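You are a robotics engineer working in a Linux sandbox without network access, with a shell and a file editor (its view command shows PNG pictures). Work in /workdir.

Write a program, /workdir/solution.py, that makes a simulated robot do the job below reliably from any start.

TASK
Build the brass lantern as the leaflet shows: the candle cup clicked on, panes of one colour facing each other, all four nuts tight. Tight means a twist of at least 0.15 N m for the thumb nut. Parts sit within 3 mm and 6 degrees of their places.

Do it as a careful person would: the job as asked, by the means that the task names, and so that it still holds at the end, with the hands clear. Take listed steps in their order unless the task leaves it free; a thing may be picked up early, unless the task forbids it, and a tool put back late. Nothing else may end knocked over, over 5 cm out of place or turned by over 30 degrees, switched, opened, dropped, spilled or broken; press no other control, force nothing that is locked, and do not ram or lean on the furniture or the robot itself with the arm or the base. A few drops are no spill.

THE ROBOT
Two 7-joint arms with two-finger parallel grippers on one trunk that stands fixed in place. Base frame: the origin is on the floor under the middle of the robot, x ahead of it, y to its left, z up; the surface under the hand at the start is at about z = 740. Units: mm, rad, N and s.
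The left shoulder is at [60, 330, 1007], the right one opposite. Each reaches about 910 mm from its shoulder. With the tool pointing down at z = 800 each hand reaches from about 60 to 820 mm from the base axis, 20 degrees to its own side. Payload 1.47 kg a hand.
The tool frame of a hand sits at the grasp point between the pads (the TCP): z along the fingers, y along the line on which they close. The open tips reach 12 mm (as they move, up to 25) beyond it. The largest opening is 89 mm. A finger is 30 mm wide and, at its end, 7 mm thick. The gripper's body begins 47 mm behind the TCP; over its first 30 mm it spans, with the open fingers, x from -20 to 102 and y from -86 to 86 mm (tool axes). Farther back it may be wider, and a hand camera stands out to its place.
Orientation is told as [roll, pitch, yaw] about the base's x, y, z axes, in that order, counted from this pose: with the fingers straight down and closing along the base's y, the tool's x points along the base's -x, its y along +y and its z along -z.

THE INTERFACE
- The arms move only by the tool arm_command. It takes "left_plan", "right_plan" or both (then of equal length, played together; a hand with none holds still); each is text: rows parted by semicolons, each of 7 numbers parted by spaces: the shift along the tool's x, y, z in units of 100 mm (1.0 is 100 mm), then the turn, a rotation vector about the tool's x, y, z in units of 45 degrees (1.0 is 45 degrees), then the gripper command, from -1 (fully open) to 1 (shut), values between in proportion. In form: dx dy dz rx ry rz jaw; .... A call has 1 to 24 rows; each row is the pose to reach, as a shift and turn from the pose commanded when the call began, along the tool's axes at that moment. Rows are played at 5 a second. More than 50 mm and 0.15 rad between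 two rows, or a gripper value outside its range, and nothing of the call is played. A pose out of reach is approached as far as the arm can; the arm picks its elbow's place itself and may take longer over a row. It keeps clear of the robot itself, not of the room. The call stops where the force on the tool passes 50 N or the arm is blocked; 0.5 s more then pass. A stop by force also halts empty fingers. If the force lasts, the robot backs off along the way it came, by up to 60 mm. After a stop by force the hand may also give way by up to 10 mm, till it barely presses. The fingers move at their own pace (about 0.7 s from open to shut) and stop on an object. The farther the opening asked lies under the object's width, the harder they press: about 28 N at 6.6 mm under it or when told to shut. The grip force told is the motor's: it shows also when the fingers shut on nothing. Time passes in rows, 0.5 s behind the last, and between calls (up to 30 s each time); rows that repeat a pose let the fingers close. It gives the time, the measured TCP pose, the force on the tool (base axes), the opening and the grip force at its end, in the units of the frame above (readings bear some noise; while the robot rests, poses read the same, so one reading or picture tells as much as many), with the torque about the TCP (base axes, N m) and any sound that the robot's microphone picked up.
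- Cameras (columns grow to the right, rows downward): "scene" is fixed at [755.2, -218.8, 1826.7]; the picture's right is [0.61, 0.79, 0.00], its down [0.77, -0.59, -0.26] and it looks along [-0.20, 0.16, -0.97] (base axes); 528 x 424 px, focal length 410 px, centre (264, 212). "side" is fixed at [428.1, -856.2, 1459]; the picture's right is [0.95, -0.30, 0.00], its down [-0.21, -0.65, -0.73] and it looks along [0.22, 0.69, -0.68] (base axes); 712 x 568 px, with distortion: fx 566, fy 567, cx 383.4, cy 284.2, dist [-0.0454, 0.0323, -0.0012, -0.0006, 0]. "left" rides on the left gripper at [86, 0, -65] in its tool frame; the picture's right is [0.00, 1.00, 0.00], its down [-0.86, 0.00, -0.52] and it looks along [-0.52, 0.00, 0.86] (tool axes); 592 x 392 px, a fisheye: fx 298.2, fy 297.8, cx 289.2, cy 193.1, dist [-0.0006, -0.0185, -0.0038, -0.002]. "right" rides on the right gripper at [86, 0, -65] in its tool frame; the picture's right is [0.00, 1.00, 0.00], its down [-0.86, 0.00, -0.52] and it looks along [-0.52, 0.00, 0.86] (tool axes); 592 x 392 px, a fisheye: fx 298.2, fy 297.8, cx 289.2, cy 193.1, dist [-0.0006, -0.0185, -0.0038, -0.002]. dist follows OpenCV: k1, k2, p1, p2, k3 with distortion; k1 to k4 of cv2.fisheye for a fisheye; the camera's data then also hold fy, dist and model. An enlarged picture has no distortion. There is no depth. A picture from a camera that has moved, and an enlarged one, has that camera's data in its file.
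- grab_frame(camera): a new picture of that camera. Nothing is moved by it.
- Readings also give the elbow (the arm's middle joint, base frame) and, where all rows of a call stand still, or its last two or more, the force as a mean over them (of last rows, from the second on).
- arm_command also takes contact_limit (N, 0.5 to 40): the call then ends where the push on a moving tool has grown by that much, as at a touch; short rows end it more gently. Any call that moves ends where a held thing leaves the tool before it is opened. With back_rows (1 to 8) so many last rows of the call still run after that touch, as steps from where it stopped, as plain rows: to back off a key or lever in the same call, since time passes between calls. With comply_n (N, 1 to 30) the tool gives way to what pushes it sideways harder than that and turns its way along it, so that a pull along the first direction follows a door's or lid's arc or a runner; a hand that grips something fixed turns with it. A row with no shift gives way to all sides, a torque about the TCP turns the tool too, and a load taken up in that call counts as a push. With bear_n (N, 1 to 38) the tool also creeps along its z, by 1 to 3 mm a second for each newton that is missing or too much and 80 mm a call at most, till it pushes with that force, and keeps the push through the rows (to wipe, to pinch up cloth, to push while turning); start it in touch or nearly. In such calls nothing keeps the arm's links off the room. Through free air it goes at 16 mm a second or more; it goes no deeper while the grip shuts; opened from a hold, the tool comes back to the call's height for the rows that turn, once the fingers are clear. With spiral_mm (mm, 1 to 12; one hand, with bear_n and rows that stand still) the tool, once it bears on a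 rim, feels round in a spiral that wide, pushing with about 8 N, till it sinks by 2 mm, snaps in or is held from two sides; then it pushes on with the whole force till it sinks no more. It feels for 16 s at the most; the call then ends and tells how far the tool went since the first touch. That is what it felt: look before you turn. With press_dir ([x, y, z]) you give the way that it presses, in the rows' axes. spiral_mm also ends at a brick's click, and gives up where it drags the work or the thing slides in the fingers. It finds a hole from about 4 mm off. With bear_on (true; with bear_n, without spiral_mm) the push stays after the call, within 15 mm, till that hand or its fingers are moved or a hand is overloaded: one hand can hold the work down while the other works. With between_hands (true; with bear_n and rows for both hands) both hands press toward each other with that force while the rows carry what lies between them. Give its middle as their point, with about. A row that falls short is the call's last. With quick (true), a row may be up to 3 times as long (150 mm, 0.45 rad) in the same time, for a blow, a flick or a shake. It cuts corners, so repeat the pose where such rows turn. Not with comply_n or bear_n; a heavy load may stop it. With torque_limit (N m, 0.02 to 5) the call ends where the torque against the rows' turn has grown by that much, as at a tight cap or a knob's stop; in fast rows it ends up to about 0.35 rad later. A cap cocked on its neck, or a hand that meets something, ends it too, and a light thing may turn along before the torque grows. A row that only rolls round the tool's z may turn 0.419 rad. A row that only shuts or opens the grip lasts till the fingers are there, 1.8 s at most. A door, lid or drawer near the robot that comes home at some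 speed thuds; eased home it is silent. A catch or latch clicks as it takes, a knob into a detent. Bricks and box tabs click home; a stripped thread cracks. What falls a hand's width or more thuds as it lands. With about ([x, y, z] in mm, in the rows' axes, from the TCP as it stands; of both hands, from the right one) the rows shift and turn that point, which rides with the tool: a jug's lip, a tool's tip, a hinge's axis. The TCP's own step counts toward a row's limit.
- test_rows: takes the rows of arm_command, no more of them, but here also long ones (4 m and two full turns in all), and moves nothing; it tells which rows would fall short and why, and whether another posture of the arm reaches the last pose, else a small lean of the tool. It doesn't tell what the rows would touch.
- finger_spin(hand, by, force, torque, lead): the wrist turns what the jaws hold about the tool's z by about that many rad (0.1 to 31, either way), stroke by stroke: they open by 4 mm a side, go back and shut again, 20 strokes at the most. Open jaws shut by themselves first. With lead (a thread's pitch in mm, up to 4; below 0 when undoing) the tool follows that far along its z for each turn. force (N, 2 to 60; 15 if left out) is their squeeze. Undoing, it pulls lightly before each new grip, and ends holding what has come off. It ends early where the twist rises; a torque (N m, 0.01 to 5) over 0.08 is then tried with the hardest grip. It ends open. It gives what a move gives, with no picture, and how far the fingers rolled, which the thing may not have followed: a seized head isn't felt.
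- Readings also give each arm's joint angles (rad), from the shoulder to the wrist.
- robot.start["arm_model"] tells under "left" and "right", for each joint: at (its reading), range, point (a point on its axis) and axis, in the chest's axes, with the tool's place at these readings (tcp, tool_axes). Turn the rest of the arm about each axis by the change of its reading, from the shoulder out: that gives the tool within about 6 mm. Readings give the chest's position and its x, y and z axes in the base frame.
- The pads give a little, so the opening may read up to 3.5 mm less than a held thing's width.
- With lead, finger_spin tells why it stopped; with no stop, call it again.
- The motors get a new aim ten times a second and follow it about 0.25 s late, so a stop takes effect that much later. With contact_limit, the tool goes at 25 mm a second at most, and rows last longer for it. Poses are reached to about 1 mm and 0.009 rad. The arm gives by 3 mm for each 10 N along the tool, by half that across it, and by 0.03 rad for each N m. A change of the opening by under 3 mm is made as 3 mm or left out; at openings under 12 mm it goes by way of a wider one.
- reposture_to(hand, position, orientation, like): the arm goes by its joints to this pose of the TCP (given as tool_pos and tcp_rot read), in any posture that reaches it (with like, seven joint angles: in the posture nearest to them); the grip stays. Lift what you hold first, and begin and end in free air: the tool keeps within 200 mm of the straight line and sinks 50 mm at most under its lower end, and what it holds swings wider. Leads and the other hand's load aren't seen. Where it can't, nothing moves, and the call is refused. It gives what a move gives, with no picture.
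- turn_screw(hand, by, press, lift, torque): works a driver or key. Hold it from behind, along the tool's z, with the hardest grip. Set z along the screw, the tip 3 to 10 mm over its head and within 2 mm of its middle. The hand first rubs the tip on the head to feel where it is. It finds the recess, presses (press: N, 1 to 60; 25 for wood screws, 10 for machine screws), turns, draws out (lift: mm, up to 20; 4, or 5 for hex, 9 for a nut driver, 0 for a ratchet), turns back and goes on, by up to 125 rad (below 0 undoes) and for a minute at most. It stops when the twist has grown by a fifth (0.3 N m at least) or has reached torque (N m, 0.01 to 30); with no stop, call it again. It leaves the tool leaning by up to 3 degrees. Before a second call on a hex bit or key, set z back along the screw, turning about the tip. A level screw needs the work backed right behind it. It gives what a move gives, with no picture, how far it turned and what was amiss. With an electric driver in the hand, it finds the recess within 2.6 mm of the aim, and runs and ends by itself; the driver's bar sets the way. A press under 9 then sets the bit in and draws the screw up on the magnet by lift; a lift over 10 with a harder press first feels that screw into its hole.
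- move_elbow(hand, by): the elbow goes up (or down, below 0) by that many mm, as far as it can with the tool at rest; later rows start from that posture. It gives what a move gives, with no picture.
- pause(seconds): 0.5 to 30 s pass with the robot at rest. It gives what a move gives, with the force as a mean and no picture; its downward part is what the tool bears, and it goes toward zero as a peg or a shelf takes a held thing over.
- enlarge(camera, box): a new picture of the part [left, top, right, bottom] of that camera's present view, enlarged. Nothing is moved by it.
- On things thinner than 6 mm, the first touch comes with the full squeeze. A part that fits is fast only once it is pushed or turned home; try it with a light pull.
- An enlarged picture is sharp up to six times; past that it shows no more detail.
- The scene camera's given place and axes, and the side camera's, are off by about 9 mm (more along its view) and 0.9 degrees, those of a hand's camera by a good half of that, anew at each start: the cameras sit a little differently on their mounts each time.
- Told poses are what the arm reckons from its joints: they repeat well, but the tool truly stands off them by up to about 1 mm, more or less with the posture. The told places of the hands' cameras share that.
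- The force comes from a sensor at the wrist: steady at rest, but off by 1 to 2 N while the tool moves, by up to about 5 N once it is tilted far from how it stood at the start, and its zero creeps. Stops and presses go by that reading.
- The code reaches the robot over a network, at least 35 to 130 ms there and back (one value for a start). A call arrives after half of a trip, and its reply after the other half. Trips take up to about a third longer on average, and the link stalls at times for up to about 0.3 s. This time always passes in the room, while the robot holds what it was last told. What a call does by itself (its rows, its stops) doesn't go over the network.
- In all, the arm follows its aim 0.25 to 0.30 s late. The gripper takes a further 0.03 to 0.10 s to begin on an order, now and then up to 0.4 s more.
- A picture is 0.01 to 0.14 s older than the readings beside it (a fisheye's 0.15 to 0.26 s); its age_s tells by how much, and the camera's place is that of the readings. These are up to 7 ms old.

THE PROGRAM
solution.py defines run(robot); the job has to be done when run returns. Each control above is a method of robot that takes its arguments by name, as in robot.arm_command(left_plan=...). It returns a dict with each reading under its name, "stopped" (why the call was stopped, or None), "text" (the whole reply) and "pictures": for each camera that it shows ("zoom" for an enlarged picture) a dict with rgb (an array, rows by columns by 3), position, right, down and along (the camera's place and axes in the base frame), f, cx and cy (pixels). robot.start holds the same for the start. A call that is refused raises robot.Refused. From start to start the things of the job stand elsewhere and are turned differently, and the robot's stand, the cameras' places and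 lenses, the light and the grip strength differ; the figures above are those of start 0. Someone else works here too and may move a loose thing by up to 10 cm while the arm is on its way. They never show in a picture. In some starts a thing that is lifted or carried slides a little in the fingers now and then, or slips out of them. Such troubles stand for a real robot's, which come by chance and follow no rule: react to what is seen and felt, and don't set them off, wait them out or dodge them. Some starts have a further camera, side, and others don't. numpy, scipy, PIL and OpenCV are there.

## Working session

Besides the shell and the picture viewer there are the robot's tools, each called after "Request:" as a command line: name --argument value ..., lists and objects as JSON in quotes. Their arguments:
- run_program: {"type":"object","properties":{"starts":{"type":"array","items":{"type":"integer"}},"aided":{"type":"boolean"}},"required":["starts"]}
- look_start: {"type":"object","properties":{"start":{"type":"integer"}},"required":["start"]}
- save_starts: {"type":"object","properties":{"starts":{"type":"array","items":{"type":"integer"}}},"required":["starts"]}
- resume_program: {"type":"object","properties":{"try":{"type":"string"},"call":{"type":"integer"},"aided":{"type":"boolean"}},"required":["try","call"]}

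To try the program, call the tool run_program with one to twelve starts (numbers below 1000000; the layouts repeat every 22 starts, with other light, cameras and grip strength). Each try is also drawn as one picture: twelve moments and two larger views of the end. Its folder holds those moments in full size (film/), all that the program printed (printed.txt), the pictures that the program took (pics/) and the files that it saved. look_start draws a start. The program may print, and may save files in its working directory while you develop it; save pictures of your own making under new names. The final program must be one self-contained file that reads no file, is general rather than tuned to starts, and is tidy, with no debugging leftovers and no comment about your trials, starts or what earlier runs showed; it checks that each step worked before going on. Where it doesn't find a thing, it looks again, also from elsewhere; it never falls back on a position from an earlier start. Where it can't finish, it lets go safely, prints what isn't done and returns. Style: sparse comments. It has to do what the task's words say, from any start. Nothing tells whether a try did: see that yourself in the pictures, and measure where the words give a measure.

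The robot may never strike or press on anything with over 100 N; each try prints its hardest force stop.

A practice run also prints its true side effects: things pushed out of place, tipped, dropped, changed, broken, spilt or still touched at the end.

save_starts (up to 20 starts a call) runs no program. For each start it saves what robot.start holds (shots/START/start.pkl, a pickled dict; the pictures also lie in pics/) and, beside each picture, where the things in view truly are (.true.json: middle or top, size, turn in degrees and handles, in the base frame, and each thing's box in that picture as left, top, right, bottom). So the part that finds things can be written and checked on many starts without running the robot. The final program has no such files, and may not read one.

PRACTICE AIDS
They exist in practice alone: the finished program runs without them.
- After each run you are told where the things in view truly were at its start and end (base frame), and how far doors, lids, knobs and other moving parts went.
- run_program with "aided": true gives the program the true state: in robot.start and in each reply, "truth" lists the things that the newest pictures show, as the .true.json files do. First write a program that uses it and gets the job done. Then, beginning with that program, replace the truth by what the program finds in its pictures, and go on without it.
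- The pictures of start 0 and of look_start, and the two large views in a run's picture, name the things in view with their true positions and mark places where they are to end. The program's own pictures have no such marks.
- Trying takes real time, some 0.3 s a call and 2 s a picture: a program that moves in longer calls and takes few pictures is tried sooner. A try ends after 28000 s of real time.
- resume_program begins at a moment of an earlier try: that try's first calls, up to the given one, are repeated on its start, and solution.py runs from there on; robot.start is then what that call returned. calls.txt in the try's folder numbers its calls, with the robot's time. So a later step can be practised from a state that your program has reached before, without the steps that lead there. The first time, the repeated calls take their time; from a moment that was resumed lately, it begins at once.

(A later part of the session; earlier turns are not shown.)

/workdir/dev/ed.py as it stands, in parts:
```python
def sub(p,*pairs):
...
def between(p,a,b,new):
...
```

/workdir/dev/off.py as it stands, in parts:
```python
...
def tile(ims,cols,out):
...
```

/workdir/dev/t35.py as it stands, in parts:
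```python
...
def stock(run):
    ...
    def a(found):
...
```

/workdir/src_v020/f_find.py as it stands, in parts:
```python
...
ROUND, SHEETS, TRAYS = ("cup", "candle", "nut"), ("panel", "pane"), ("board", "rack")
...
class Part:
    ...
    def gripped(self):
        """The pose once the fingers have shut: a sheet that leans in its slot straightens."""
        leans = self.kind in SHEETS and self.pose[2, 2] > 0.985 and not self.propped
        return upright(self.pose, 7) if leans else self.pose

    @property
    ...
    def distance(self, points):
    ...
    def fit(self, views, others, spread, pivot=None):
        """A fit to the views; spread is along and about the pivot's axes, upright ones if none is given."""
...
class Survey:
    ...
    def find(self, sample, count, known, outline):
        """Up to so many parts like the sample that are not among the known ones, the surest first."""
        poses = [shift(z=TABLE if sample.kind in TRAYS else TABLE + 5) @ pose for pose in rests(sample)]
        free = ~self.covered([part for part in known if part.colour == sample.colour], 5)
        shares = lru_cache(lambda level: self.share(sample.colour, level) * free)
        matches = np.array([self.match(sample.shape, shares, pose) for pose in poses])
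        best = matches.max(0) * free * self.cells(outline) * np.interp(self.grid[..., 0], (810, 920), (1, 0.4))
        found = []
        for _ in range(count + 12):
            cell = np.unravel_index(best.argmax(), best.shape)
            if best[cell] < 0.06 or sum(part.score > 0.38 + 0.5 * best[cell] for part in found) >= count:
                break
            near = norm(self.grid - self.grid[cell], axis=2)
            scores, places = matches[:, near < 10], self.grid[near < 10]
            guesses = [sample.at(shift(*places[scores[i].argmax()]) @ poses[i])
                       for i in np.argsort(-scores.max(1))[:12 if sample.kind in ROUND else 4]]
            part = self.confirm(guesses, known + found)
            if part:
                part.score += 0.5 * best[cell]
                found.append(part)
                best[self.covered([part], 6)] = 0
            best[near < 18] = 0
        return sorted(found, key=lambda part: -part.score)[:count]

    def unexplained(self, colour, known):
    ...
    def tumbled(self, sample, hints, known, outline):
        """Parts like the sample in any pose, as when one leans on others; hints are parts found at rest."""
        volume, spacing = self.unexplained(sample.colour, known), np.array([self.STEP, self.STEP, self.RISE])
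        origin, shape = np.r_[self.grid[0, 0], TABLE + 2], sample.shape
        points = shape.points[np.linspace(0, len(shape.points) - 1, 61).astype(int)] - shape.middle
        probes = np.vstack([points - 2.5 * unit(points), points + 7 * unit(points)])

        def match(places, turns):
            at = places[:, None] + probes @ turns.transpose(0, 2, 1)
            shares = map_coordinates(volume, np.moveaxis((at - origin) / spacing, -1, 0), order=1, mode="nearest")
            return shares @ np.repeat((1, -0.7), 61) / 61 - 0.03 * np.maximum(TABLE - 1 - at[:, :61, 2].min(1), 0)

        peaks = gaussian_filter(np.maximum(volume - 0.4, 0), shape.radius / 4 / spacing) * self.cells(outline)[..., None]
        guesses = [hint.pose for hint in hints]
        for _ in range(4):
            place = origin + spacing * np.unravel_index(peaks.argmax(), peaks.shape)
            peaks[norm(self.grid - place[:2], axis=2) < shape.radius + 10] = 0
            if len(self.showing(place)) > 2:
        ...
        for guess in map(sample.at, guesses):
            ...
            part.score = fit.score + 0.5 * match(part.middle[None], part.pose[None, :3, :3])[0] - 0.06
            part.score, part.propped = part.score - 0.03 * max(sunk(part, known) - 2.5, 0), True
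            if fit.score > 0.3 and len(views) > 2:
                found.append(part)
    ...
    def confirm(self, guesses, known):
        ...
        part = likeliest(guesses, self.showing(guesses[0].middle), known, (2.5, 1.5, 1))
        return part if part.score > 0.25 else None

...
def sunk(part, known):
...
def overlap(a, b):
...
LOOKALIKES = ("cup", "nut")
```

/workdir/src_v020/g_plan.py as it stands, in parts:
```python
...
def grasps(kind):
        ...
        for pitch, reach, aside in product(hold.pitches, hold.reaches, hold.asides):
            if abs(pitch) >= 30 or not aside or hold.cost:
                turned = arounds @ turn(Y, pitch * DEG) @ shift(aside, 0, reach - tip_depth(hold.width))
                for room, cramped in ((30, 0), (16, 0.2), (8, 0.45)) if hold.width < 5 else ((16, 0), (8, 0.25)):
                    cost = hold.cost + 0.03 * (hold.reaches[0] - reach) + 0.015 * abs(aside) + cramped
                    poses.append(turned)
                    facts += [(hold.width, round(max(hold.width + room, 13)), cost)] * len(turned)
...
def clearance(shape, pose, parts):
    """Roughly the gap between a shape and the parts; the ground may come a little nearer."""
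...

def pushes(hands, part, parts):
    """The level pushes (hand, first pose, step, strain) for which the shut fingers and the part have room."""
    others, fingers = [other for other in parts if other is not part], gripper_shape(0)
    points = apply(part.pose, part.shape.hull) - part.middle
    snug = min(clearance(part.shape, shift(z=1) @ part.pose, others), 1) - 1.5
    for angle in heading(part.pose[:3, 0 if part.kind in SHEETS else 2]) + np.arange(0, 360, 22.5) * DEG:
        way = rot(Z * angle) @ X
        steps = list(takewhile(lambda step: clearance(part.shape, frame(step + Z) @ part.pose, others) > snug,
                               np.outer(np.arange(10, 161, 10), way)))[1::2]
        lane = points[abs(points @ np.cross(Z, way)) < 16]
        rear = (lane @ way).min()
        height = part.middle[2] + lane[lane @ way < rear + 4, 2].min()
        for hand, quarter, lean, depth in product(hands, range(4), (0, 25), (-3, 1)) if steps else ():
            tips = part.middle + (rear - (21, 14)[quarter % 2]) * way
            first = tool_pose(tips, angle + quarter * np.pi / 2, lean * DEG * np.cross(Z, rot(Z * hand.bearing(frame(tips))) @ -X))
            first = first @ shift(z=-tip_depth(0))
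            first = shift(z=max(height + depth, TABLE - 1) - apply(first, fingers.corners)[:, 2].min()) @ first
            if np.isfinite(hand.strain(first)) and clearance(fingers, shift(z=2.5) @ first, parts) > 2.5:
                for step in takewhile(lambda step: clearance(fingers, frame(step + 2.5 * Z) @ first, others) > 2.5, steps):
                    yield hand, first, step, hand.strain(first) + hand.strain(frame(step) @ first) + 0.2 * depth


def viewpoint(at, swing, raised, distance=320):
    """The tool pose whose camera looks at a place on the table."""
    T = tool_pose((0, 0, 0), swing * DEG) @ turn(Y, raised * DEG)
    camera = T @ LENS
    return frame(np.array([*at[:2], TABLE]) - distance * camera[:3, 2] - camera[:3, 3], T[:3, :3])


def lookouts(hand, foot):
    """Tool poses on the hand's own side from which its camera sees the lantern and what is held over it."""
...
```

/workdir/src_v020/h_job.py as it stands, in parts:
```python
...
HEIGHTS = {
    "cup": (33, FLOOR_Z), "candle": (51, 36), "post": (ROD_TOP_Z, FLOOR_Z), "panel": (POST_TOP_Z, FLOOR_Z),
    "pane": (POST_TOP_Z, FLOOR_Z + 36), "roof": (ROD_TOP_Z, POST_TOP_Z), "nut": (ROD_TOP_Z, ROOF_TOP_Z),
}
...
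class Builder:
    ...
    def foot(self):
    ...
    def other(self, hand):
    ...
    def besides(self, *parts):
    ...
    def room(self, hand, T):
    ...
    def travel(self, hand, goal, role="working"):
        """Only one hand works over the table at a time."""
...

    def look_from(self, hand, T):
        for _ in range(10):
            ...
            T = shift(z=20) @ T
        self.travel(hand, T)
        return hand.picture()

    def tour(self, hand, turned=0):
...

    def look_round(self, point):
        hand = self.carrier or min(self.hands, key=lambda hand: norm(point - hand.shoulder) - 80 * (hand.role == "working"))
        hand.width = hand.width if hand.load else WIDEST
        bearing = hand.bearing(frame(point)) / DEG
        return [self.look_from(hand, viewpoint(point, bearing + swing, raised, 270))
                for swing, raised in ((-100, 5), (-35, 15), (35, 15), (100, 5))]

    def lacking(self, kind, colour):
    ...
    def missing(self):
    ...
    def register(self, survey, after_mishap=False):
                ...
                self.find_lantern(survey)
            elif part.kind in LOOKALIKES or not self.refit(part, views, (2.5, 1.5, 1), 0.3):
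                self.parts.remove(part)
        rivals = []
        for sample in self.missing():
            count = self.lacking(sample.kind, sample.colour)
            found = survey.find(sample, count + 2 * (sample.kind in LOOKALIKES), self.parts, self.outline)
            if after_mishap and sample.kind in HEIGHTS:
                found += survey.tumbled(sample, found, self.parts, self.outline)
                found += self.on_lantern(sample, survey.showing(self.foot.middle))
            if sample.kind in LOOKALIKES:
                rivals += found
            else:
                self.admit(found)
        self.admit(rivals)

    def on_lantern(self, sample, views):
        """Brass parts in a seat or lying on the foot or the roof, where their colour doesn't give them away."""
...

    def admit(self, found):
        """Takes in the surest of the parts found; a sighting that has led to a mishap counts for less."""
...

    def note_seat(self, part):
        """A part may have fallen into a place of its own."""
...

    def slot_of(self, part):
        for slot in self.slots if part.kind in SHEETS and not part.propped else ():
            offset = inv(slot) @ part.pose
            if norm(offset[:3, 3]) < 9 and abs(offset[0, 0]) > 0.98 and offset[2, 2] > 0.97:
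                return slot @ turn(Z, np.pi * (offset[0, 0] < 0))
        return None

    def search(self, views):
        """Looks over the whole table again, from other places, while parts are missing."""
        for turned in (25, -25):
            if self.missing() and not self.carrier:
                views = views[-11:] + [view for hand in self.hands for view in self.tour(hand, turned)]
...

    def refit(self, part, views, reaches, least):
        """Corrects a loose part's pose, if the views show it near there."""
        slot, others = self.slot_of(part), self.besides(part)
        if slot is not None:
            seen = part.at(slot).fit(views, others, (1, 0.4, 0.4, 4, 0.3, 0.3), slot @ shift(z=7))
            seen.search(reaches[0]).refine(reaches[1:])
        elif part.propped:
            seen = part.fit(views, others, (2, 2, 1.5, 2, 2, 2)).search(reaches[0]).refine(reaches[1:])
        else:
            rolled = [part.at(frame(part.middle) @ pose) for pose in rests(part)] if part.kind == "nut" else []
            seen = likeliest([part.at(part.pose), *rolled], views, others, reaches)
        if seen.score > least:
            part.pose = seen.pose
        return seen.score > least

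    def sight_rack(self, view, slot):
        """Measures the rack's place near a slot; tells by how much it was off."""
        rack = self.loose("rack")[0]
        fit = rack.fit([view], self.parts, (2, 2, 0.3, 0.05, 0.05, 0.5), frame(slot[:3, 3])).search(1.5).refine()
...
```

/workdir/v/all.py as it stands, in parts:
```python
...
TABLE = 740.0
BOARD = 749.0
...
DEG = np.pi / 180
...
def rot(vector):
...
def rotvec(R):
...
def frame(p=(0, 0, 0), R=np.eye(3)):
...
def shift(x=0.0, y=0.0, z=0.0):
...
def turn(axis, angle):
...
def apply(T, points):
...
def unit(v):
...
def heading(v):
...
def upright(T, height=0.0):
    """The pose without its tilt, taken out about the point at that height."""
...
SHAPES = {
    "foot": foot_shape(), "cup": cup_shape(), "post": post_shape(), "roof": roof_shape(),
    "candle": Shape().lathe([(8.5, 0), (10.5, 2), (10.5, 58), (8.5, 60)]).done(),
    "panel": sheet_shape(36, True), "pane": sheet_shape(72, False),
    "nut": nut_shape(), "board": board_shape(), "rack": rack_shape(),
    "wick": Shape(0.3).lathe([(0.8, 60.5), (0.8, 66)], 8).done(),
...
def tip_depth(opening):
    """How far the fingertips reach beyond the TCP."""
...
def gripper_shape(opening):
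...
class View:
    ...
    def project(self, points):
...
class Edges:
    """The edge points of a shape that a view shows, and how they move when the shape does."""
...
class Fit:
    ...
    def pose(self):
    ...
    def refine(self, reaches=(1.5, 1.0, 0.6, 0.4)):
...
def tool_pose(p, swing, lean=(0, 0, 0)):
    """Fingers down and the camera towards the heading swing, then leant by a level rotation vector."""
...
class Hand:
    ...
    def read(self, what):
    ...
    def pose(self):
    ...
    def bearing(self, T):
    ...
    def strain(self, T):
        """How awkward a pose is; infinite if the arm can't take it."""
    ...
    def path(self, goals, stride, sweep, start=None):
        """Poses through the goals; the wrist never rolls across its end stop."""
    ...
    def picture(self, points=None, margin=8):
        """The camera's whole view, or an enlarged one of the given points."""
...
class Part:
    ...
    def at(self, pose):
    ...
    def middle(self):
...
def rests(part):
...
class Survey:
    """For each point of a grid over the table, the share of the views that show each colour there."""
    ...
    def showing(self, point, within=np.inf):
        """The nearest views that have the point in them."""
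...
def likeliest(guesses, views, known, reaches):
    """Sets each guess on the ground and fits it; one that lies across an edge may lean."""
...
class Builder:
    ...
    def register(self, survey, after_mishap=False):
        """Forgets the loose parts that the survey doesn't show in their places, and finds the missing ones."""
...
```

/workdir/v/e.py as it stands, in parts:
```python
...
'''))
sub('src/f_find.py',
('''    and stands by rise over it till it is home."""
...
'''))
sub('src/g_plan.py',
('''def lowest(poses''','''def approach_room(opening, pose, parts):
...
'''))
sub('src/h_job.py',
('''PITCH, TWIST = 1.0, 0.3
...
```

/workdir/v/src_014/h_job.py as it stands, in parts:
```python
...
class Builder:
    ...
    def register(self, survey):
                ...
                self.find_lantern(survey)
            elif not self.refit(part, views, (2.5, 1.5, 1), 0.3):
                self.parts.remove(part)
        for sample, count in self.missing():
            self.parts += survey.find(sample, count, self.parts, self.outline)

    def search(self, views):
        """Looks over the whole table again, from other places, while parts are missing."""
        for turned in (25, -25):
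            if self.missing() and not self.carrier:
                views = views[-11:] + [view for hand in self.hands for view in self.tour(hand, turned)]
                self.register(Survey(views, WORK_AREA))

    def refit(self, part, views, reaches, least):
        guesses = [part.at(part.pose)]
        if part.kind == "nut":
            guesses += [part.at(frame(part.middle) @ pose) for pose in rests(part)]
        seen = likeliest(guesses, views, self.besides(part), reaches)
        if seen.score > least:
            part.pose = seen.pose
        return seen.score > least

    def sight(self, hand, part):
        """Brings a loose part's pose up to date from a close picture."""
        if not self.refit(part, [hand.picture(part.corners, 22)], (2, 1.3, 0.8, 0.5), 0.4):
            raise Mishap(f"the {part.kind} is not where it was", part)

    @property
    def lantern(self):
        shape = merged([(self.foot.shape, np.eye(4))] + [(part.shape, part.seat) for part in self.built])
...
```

View /workdir/v/a.jpg

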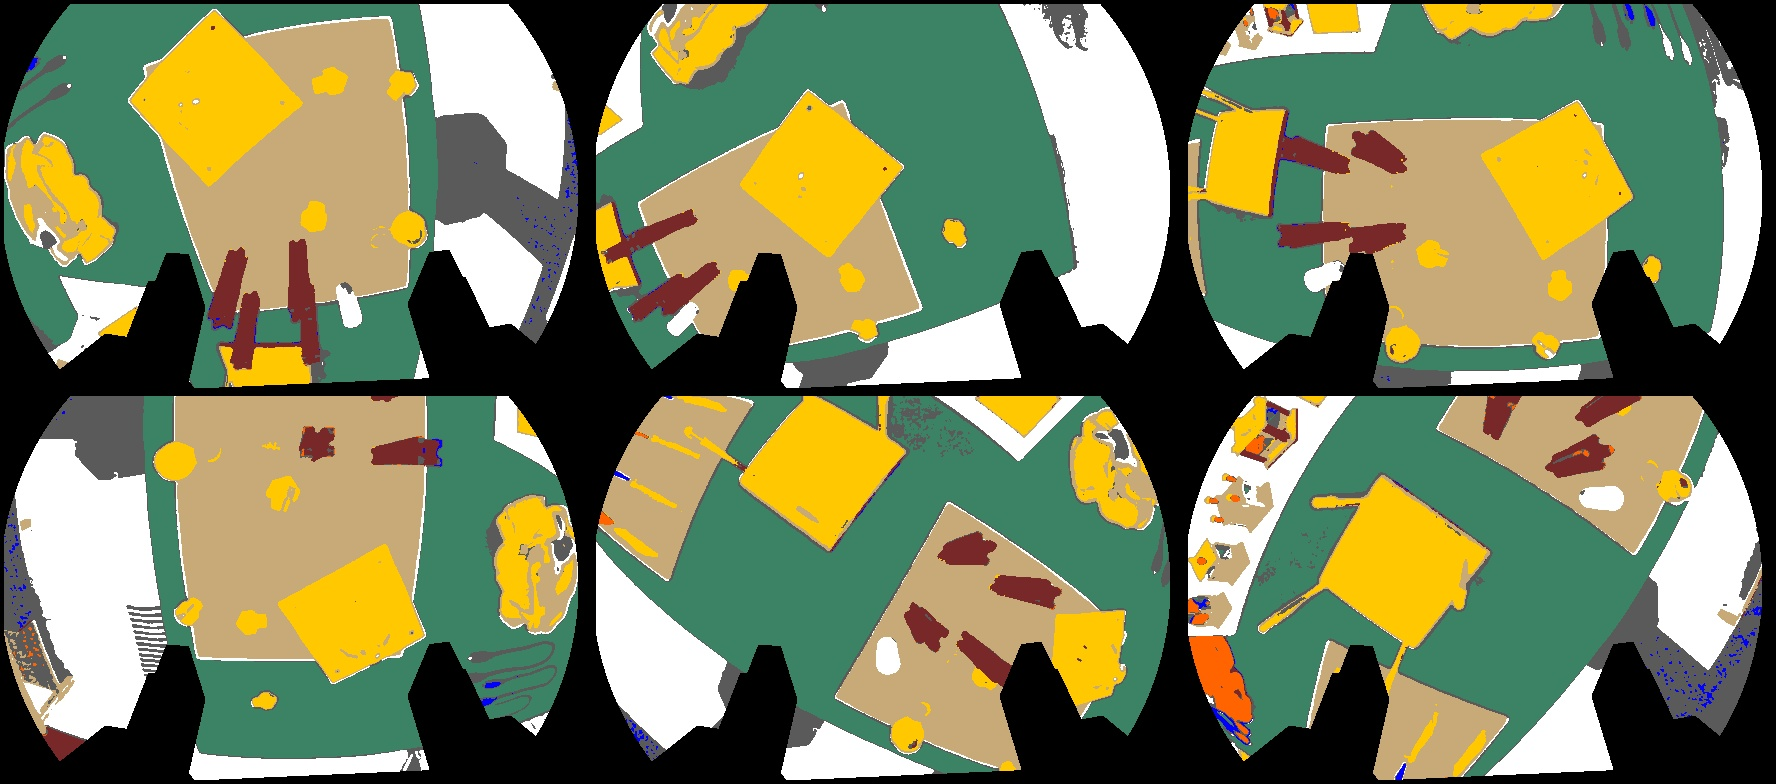

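```bash
cd /workdir; cat > dev/t36.py <<'EOF'
__name__='x'; exec(open('/workdir/dev/t35.py').read())
b,s=stock(sys.argv[1]); c=Survey.confirm; ims=[]
def cf(self,g,k):
    r=c(self,g,k)
    if g[0].kind=='nut' and norm(g[0].middle[:2]-(620,-279))<15:
        print([ (int(np.arccos(x.pose[2,2])/DEG),int(heading(x.pose[:3,2])/DEG)) for x in g]); vs=self.showing(g[0].middle)
        for gs in (g,[g[0].at(frame(g[0].middle*[1,1,0]+BOARD*Z)@p) for p in rests(g[0])]):
            p=likeliest(gs,vs,k,(2.5,1.5,1)); print(r1(p.middle),p.score,int(np.arccos(p.pose[2,2])/DEG),int(heading(p.pose[:3,2])/DEG))
            for v in vs:
                u=v.project(p.middle).astype(int); im=cv2.resize(v.rgb[...,::-1],None,fx=5,fy=5,interpolation=cv2.INTER_CUBIC)
                for q in Edges(v,p.shape,p.pose,[(o.shape,o.pose) for o in k]).pixels: cv2.circle(im,tuple((q*5+2).astype(int)),1,(0,255,0),-1)
                ims.append(im[max(u[1]*5-130,0):u[1]*5+130,max(u[0]*5-130,0):u[0]*5+130])
    return r
Survey.confirm=cf
b.register(s); tile(ims,5,'/workdir/v/a.jpg')
EOF
time python3 dev/t36.py 021_start53
```

```text
[(89, -23), (143, -67), (143, -118), (143, -45), (143, -90), (89, -96), (143, -96), (89, -45), (89, -1), (143, -140), (89, -90), (89, -162)]
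[628.2, -277.5, 761.3] 0.2463752331016096 89 -106
[627.3, -280.2, 760.9] 0.3731079357413295 89 72
real	0m18.564s
user	0m18.604s
sys	0m0.239s
```

View /workdir/v/a.jpg

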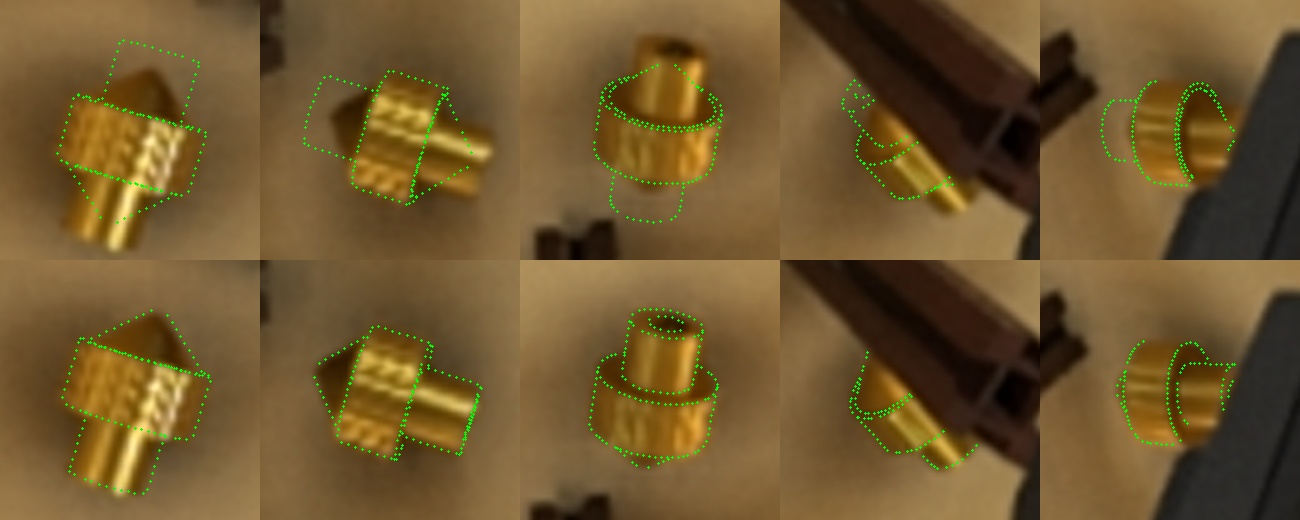

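```bash
cd /workdir; grep -n "MISHAP\|INJ\|set_aside ->" runs/020_start51/log.txt | cut -c1-150 | sed -n 1,40p
```

```text
117:  INJECTED drop of candle [582.6, -135.2, 958.7]
120:MISHAP 79 try 1 the candle slipped out of the fingers
197:  INJECTED drop of post [626.8, -204.7, 988.1]
200:MISHAP 118 try 1 the post slipped out of the fingers
431:  INJECTED drop of panel [635.4, 74.9, 913.4]
434:MISHAP 243 try 1 the panel slipped out of the fingers
482:MISHAP 256 try 2 the left hand was stopped: stopped in row 14 (left hand): the force on the tool passed its limit at 50 N (the readings are from a
510:MISHAP 262 try 3 the fingers met something beside the panel
515:MISHAP 264 try 4 the left hand was stopped: fell short
601:MISHAP 289 try 1 the left hand was stopped: stopped in row 20 (left hand): the force on the tool passed its limit at 50 N (the readings are from a
629:MISHAP 295 try 2 the fingers met something beside the panel
633:MISHAP 296 try 3 the left hand was stopped: fell short
657:MISHAP 299 try 4 the left hand was stopped: stopped in row 7 (left hand): the force on the tool passed its limit at 50 N (the readings are from af
680:MISHAP 301 try 5 the left hand was stopped: stopped in row 7 (left hand): the force on the tool passed its limit at 50 N (the readings are from af
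708:MISHAP 307 try 6 the fingers met something beside the panel
712:MISHAP 308 try 7 the left hand was stopped: fell short
743:MISHAP 312 try 8 the panel had to be pushed free
790:MISHAP 325 try 9 the left hand was stopped: stopped in row 13 (left hand): the force on the tool passed its limit at 50 N (the readings are from a
813:MISHAP 327 try 10 the left hand was stopped: stopped in row 6 (left hand): the force on the tool passed its limit at 50 N (the readings are from a
841:MISHAP 333 try 11 the fingers met something beside the panel
845:MISHAP 334 try 12 the left hand was stopped: fell short
884:  set_aside -> None 25.4s
914:MISHAP 362 try 13 the panel slipped out of the fingers
972:  set_aside -> None 87.3s
999:  set_aside -> None 30.0s
1049:  INJECTED drop of pane [545.9, 236.5, 872.4]
1052:MISHAP 430 try 1 the pane slipped out of the fingers
1288:MISHAP 507 try 1 the pane had to be pushed free
1341:  set_aside -> None 31.2s
1357:MISHAP 541 try 2 the left hand was stopped: fell short
1363:MISHAP 543 try 3 the left hand was stopped: fell short
1374:MISHAP 549 try 4 the lantern is not where it was
1404:MISHAP 564 try 5 the lantern is not where it was
1434:MISHAP 579 try 6 the lantern is not where it was
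1464:MISHAP 594 try 7 the lantern is not where it was
1494:MISHAP 609 try 8 the lantern is not where it was
1524:MISHAP 624 try 9 the lantern is not where it was
1554:MISHAP 639 try 10 the lantern is not where it was
1584:MISHAP 654 try 11 the lantern is not where it was
1614:MISHAP 669 try 12 the lantern is not where it was
```

```bash
cd /workdir; python3 dev/lg.py 020_start51 520 543 pane f | cut -c1-220; grep "#540 \|#541 " runs/020_start51/log.txt | cut -c1-400; python3 dev/lg.py 020_start51 334 364 panel f | cut -c1-200 | grep -v "^    P\|lantern\|rack score"
```

```text
  #520 1067s/1298 l arm_c n2  -> [580.4,395.3,798.4] F[-1.4,-0.2,-0.3] op88.9/0.0 
  #521 1070s/1301 l arm_c n8 {'contact_limit': 4} -> [582.7,425.1,771.9] F[-1.5,-0.2,-0.4] op88.9/0.0 
  feel -> 0.1199795733748547 2.2s
  #522 1071s/1302 l arm_c n5 {'contact_limit': 3} -> [582.8,428.2,761.0] F[-1.4,-0.3,-0.1] op88.9/0.1 
  feel -> 0.028189145087713127 1.0s
  #523 1072s/1302 l arm_c n2  -> [582.4,424.5,765.2] F[-1.4,-0.6,0.0] op88.9/0.1 
  #524 1074s/1304 l arm_c n1  -> [582.5,424.4,765.4] F[-1.5,-0.5,0.1] op72.6/27.7 
  take -> ('left','[-11.1,-36.4,15.0] R[-82.3,-43.2,-42.8]') 10.9s
  #525 1075s/1305 l arm_c n3  -> [582.3,424.5,799.9] F[-1.1,-0.4,-1.0] op72.6/28.2 
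  #526 1079s/1310 l arm_c n17  -> [575.1,374.3,861.5] F[-0.8,0.9,-1.2] op72.6/28.2 
  #527 1083s/1314 l arm_c n17  -> [570.0,331.6,826.3] F[-0.1,1.4,-0.8] op72.6/27.6 
  load score [0.83,0.83] step [-0.23,0.23,0.08] [-0.42,0.01,-0.26] doubt [0.13,0.1,0.14] [0.15,0.35,0.21]
  rack score 0.64 step [-0.3,0.1,0.0] [0.0,0.0,0.08] doubt [0.3,0.16,0.13]
  #529 1085s/1318 l arm_c n2  -> [570.0,332.1,818.3] F[-0.5,1.7,-0.7] op72.6/27.7 
  #530 1087s/1322 l arm_c n9 {'contact_limit': np.int64(7)} -> [569.9,331.8,799.5] F[-0.4,1.5,-0.7] op72.6/28.1 ['stopped in row 9']
  feel -> 4.82267346394306 3.4s
  #531 1088s/1323 l arm_c n1  -> [569.9,331.8,799.5] F[-0.6,1.5,-0.6] op88.5/0.1 
  #532 1090s/1324 l arm_c n5  -> [569.9,332.0,870.8] F[-0.2,1.2,-0.8] op88.5/0.1 
  set_aside -> None 31.2s
  #533 1094s/1329 l arm_c n18  -> [563.1,378.2,851.6] F[-0.3,0.2,-0.3] op33.1/0.0 
  #534 1099s/1332 l arm_c n17  -> [558.0,412.0,833.6] F[0.3,-0.5,0.9] op33.1/0.0 
  sight pane [542.8,299.2,793.3] R[-66.5,69.2,59.9] scores [0.67] truth d[-1.6,1.8,0.2] yaw 175.0 tilt 90 z[749.0,837.0]
  #536 1100s/1334 l arm_c n2  -> [552.7,400.5,825.3] F[0.5,-0.9,0.7] op33.1/0.0 
  #537 1103s/1337 l arm_c n8 {'contact_limit': 4} -> [550.4,366.4,805.4] F[0.0,-0.8,1.1] op33.1/0.0 
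  feel -> 0.1809210837546429 2.2s
  #538 1104s/1338 l arm_c n1  -> [550.8,366.6,805.6] F[1.3,-1.5,0.9] op3.4/25.5 
  take -> ('left','[-23.0,-0.0,64.5] R[173.9,0.0,46.6]') 14.2s
  #539 1105s/1340 l arm_c n3  -> [550.0,366.4,840.5] F[-0.3,-1.0,-5.8] op3.4/25.0 
  #540 1110s/1351 l arm_c n21  -> [583.1,183.6,874.3] F[8.0,9.7,4.4] op14.8/27.9 
  #541 1111s/1353 l arm_c n1  -> [582.5,183.4,873.3] F[6.8,9.6,3.6] op14.1/28.0 
MISHAP 541 try 2 the left hand was stopped: fell short
  take -> ('left','[-23.0,-0.0,64.5] R[173.9,0.0,46.6]') 0.0s
  #542 1116s/1365 l arm_c n19  -> [576.9,20.3,963.2] F[-0.9,-1.0,0.4] op3.0/25.1 
  #543 1116s/1366 l arm_c n1  -> [576.9,20.3,963.3] F[-0.9,-1.0,0.4] op3.0/25.0 
MISHAP 543 try 3 the left hand was stopped: fell short
  #540 1110s/1351 l arm_c n21  -> [583.1, 183.6, 874.3] F[8.0, 9.7, 4.4] T[0.29, 0.1, 1.35] op14.8/27.9 q[-0.4, 0.3, 0.5, 2.2, 0.9, 0.6, -0.5]  e[8.5, 12.7, 8.5][-0.77, -1.75, 3.37]
  #541 1111s/1353 l arm_c n1  -> [582.5, 183.4, 873.3] F[6.8, 9.6, 3.6] T[0.21, 0.06, 1.25] op14.1/28.0 q[-0.4, 0.3, 0.5, 2.2, 0.9, 0.6, -0.5]  e[-0.6, -0.2, -1.0][-0.17, -0.03, -0.2]
  #334 698s/854 l arm_c n7  -> [675.5,44.7,924.5] F[-0.1,0.1,-0.7] op52.1/0.1 
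  !! recover the left hand was stopped: fell short
MISHAP 334 try 12 the left hand was stopped: fell short
  #335 699s/855 l arm_c n3  -> [675.5,44.6,930.4] F[-0.3,0.5,-0.4] op52.1/0.0 
  !! take the panel can't be taken to its place
  #336 702s/858 l arm_c n7  -> [653.3,61.7,822.2] F[-0.6,-0.4,0.4] op52.1/0.1 
  sight panel [654.4,81.1,741.7] R[-31.6,-109.5,109.8] scores [0.77] truth d[-1.1,0.7,-0.3] yaw -32.0 tilt 90 z[740.0,743.0]
  #338 703s/860 l arm_c n2  -> [656.7,58.5,808.6] F[-0.7,-0.4,0.5] op52.1/0.0 
  #339 706s/862 l arm_c n8 {'contact_limit': 4} -> [668.5,51.0,772.1] F[-0.5,-0.4,0.2] op52.1/0.0 
  feel -> 0.393442833999111 1.8s
  #340 707s/863 l arm_c n4 {'contact_limit': 3} -> [668.2,51.5,766.6] F[-0.4,-0.6,0.8] op52.1/0.0 ['stopped in row 4']
  feel -> 3.9403503431779514 1.1s
  #341 708s/863 l arm_c n2  -> [668.2,51.3,768.7] F[-0.4,-0.5,0.1] op52.1/0.1 
  #342 710s/864 l arm_c n1  -> [668.1,51.2,769.3] F[-0.6,-1.2,2.0] op35.7/28.2 
  take -> ('left','[-35.1,-18.1,15.7] R[-20.7,116.7,116.2]') 9.1s
  #343 711s/866 l arm_c n3  -> [667.2,51.5,803.4] F[-0.5,-0.4,-0.6] op35.7/27.9 
  #344 716s/870 l arm_c n20  -> [670.5,302.5,869.9] F[-0.4,0.2,-0.7] op35.7/28.5 
  #345 720s/874 l arm_c n20  -> [671.3,519.1,793.8] F[-0.6,0.6,-1.1] op35.7/27.6 
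  load score [0.69,0.69] step [-0.3,-0.08,2.2] [0.21,-1.31,-0.51] doubt [0.24,0.09,0.3] [0.23,0.22,0.12]
  #347 721s/877 l arm_c n2  -> [670.9,518.8,789.8] F[-0.5,0.6,-1.3] op35.7/27.7 
  #348 724s/879 l arm_c n9 {'contact_limit': np.int64(4)} -> [671.3,519.2,769.4] F[-0.3,0.6,-0.5] op35.7/28.0 ['stopped in row 9']
  feel -> 3.314542737160512 2.2s
  #349 725s/880 l arm_c n1  -> [670.3,518.8,769.3] F[-0.5,0.6,-0.7] op51.7/0.0 
  #350 726s/881 l arm_c n4  -> [670.7,518.5,809.1] F[-0.5,0.7,-0.8] op51.7/0.2 
  set_aside -> None 25.4s
  !! take the panel can't be taken to its place
  #351 731s/884 l arm_c n19  -> [670.1,521.6,827.9] F[-0.6,0.6,0.0] op51.7/0.0 
  #352 735s/886 l arm_c n18  -> [670.4,524.0,838.0] F[0.1,-0.5,0.3] op51.7/0.1 
  #353 739s/889 l arm_c n18  -> [670.0,526.9,800.3] F[0.3,-0.9,0.5] op51.7/0.2 
  sight panel [692.6,496.9,741.2] R[73.9,-61.1,-62.8] scores [0.8] truth d[-0.1,0.8,-0.6] yaw 100.0 tilt 90 z[740.0,743.0]
  #355 741s/891 l arm_c n2  -> [671.6,514.6,792.6] F[0.1,-0.8,0.8] op51.7/0.0 
  #356 744s/893 l arm_c n8 {'contact_limit': 4} -> [677.5,482.7,768.5] F[0.1,-0.6,1.0] op51.7/0.0 
  feel -> -0.505186433290329 1.8s
  #357 745s/893 l arm_c n4 {'contact_limit': 3} -> [677.5,483.1,766.0] F[0.0,-0.2,1.6] op51.7/0.0 ['stopped in row 3']
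  feel -> 5.360889121532125 0.8s
  #358 746s/894 l arm_c n2  -> [676.8,484.2,767.0] F[0.2,-0.5,0.8] op51.7/0.2 
  #359 748s/895 l arm_c n1  -> [676.8,484.2,767.0] F[0.3,-0.6,0.6] op36.1/28.0 
  take -> ('left','[-26.4,-18.0,7.2] R[-82.4,-42.8,-42.6]') 14.6s
  #360 749s/896 l arm_c n3  -> [676.4,484.0,801.7] F[-0.1,-0.8,0.0] op36.1/27.7 
  #361 751s/899 l arm_c n17  -> [649.0,418.0,872.8] F[0.0,0.2,0.2] op0.0/23.2 ['stopped in row 10 (left hand): the held thing left the tool; the commanded pose is now the measured one']
  #362 752s/900 l arm_c n1  -> [649.5,417.8,873.2] F[0.2,0.4,0.7] op0.0/22.9 
  !! set_aside the panel slipped out of the fingers
MISHAP 362 try 13 the panel slipped out of the fingers
  #363 753s/901 l arm_c n1  -> [649.1,418.4,873.0] F[0.4,0.1,0.8] op52.1/0.1 
  #364 755s/902 l arm_c n5  -> [648.7,418.4,924.2] F[-0.1,-0.2,0.4] op52.1/0.0 
```

```bash
cd /workdir; cat > /tmp/p1.py <<'EOF'
import sys; sys.path.insert(0,'/workdir/dev')
from ed import *
sub('src/f_find.py',
('''        leans = self.kind in SHEETS and self.pose[2, 2] > 0.985 and not self.propped
        return upright(self.pose, 7) if leans else self.pose
''','''        normal = self.pose[:3, 1]
        if self.kind not in SHEETS or self.propped or abs(normal[2]) > 0.2:
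            return self.pose
        up = unit(Z - normal * normal[2])
        base = self.middle + up * (BOARD + 7 - self.middle[2]) / up[2]
        return frame(base, rot(between(up, Z))) @ frame(-base) @ self.pose

    @property
    def stances(self):
        """The poses in which a sheet can stand in a slot at the origin; every other one is on end."""
        return [shift(z=(self.shape.middle[2], 44)[quarter % 2]) @ turn(Z, face) @ turn(Y, quarter * np.pi / 2)
                @ frame(-self.shape.middle) for face in (0, np.pi) for quarter in range(4)]
'''),
('''        """Up to so many parts like the sample that are not among the known ones, the surest first."""''',
 '''        """Sightings of parts like the sample that are not among the known ones, till so many are sure."""'''),
('''np.argsort(-scores.max(1))[:12 if sample.kind in ROUND else 4]]''','''np.argsort(-scores.max(1))[:None if sample.kind in ROUND else 4]]'''),
('''        return sorted(found, key=lambda part: -part.score)[:count]
''','''        return sorted(found, key=lambda part: -part.score)
'''),
('''        return part if part.score > 0.25 else None''','''        return part if part.score > 0.2 else None'''),
('''            part.score, part.propped = part.score - 0.03 * max(sunk(part, known) - 2.5, 0), True
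            if fit.score > 0.3 and len(views) > 2:''','''            part.score, part.propped = part.score - 0.03 * max(sunk(part, known) - 2.5, 0), True
            if fit.score > 0.25 and len(views) > 2:'''),
)
sub('src/g_plan.py',
('''            if abs(pitch) >= 30 or not aside or hold.cost:
                turned = arounds @ turn(Y, pitch * DEG) @ shift(aside, 0, reach - tip_depth(hold.width))
''','''            turned = arounds @ turn(Y, pitch * DEG) @ shift(aside, 0, reach - tip_depth(hold.width))
            fits = gripper_shape(round(hold.width + 2)).distance(apply(inv(turned[0]), SHAPES[kind].points)).min() > 0
            if fits and (abs(pitch) >= 30 or not aside or hold.cost):
'''))
between('src/g_plan.py','def pushes(','def viewpoint(','''def pushes(hands, part, parts):
    """The level strokes (hand, first pose, step, strain) for which the shut fingers and the part have room.

    The fingertips push the part from behind; a sheet they draw along by its face, and it trails round the rack's holders."""
    others, fingers, sheet = [other for other in parts if other is not part], gripper_shape(0), part.kind in SHEETS
    obstacles = [other for other in others if not (sheet and other.kind in TRAYS)]
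    points = apply(part.pose, part.shape.hull) - part.middle
    snug = min(clearance(part.shape, shift(z=1) @ part.pose, obstacles), 1) - 1.5
    axis = next((other.pose[:3, 0] for other in others if sheet and other.kind == "rack"), part.pose[:3, 2])
    for angle in heading(axis) + np.arange(0, 360, 22.5) * DEG:
        way = rot(Z * angle) @ X
        steps = list(takewhile(lambda step: clearance(part.shape, frame(step + Z) @ part.pose, obstacles) > snug,
                               np.outer(np.arange(10, 161, 10), way)))[1::2]
        lane = points[abs(points @ np.cross(Z, way)) < 16]
        rear = (lane @ way).min()
        for hand, quarter, lean, option in product(hands, range(4), (0, 25), range(2)) if steps else ():
            if sheet:
                tips = part.middle + 1.5 * Z + part.pose[:3, 0] * np.sign(part.pose[:3, 0] @ way) * (22, 0)[option]
            else:
                tips = part.middle + (rear - (21, 14)[quarter % 2]) * way
                tips[2] = max(tips[2] + lane[lane @ way < rear + 4, 2].min() + (-3, 1)[option], TABLE - 1)
            first = tool_pose(tips, angle + quarter * np.pi / 2, lean * DEG * np.cross(rot(Z * hand.bearing(frame(tips))) @ X, Z))
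            first = first @ shift(z=-tip_depth(0))
            first = shift(z=tips[2] - apply(first, fingers.corners)[:, 2].min()) @ first
            if np.isfinite(hand.strain(first)) and clearance(fingers, shift(z=2.5) @ first, others if sheet else parts) > 2.5:
                for step in takewhile(lambda step: clearance(fingers, frame(step + 2.5 * Z) @ first, others) > 2.5, steps):
                    yield hand, first, step, hand.strain(first) + hand.strain(frame(step) @ first) + 0.8 * option


''')
sub('src/h_job.py',
('''    def look_from(self, hand, T):''','''    def look_from(self, hand, T, detail=None):'''),
('''        self.travel(hand, T)
        return hand.picture()
''','''        self.travel(hand, T)
        return hand.picture(detail, 15)
'''),
('''    def look_round(self, point):
''','''    def look_round(self, point, swings=(-100, -35, 35, 100), detail=None):
'''),
('''        return [self.look_from(hand, viewpoint(point, bearing + swing, raised, 270))
                for swing, raised in ((-100, 5), (-35, 15), (35, 15), (100, 5))]
''','''        return [self.look_from(hand, viewpoint(point, bearing + swing, 20 - abs(swing) / 7, 270), detail) for swing in swings]
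'''),
('''            elif part.kind in LOOKALIKES or not self.refit(part, views, (2.5, 1.5, 1), 0.3):
                self.parts.remove(part)
        rivals = []
        for sample in self.missing():
            count = self.lacking(sample.kind, sample.colour)
            found = survey.find(sample, count + 2 * (sample.kind in LOOKALIKES), self.parts, self.outline)
            if after_mishap and sample.kind in HEIGHTS:
                found += survey.tumbled(sample, found, self.parts, self.outline)
                found += self.on_lantern(sample, survey.showing(self.foot.middle))
            if sample.kind in LOOKALIKES:
                rivals += found
            else:
                self.admit(found)
        self.admit(rivals)
''','''            elif not self.refit(part, views, (2.5, 1.5, 1), 0.3):
                self.parts.remove(part)
        doubtful = []
        for sample in self.missing():
            count = self.lacking(sample.kind, sample.colour)
            found = survey.find(sample, count + (sample.kind in LOOKALIKES), self.parts, self.outline)
            if after_mishap and sample.kind in HEIGHTS:
                former = [part for part in self.refuted[-1:] if part.kind == sample.kind]
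                found += survey.tumbled(sample, found[:3] + former, self.parts, self.outline)
                found += self.on_lantern(sample, survey.showing(self.foot.middle))
            elif sample.kind not in LOOKALIKES:
                self.admit([part for part in found if part.score > 0.55])
            doubtful += found
        for _ in range(12):
            doubtful = sorted(filter(self.wanted, doubtful), key=lambda part: -part.score)
            if doubtful:
                rivals = [part for part in doubtful if norm(part.middle - doubtful[0].middle) < doubtful[0].shape.radius]
                doubtful = [part for part in doubtful if part not in rivals]
                self.admit(self.inspect(rivals))

    def inspect(self, rivals):
        """The sightings of one place that enlarged pictures bear out; one that has led to a mishap counts for less."""
        views = self.look_round(rivals[0].middle, (-70, 0, 70), np.vstack([part.corners for part in rivals]))
        for part in rivals:
            self.refit(part, views, (2.5, 1.5, 1, 0.6), 0)
            part.score -= 0.04 * (part.propped + sum(norm(old.middle - part.middle) < 5 for old in self.refuted))
        return [part for part in rivals if part.score > 0.33]
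'''),
)
between('src/h_job.py','    def admit(self','    def note_seat(','''    def wanted(self, part):
        return self.lacking(part.kind, part.colour) and not any(overlap(part, old) for old in self.parts)

    def admit(self, found):
        for part in filter(self.wanted, sorted(found, key=lambda part: -part.score)):
            slot = self.slot_of(part)
            if slot is not None:
                part.pose, part.propped = slot, False
            self.parts.append(part)
            if part.propped:
                self.note_seat(part)

''')
between('src/h_job.py','    def slot_of(','    def search(','''    def slot_of(self, part):
        """The pose in which a sheet that is in a slot of the rack would stand straight."""
        for slot in self.slots if part.kind in SHEETS else ():
            for k, stance in enumerate(part.stances if norm((part.middle - slot[:3, 3])[:2]) < 40 else ()):
                offset = inv(slot) @ part.pose @ inv(stance)
                along, across, up = apply(offset, 7 * Z) - 7 * Z
                if norm(rotvec(offset)) < 0.24 and norm([along * (k % 2 == 0), across, up]) < 8:
                    return slot @ shift(x=along * (k % 2)) @ stance
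        return None

''')
between('src/h_job.py','    def refit(','    def sight_rack(','''    def refit(self, part, views, reaches, least):
        """Corrects a loose part's pose, if the views show it near there."""
        slot, others = self.slot_of(part), self.besides(part)
        if slot is not None:
            straight = part.at(slot)
            base = frame((*straight.middle[:2], BOARD + 7)) @ turn(Z, heading(slot[:3, 1]) + np.pi / 2)
            seen = straight.fit(views, others, (1 + 1.5 * abs(slot[2, 0]), 0.4, 0.4, 4, 0.3, 0.3), base)
            seen.search(reaches[0]).refine(reaches[1:])
        elif part.propped:
            seen = part.fit(views, others, (2, 2, 1.5, 2, 2, 2)).search(reaches[0]).refine(reaches[1:])
            seen.score -= 0.03 * max(sunk(part.at(seen.pose), others) - 2.5, 0)
        else:
            rolled = [part.at(frame(part.middle) @ pose) for pose in rests(part)] if part.kind in LOOKALIKES else []
            seen = likeliest([part.at(part.pose), *rolled], views, others, reaches)
        part.score, part.pose = seen.score, seen.pose if seen.score > least else part.pose
        return seen.score > least

''')
EOF
python3 /tmp/p1.py && grep -n "upright(" src/*.py
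```

```text
src/a_base.py:73:def upright(T, height=0.0):
src/h_job.py:371:        return Part("lantern", "brass", upright(self.foot.pose, 100), shape)
```

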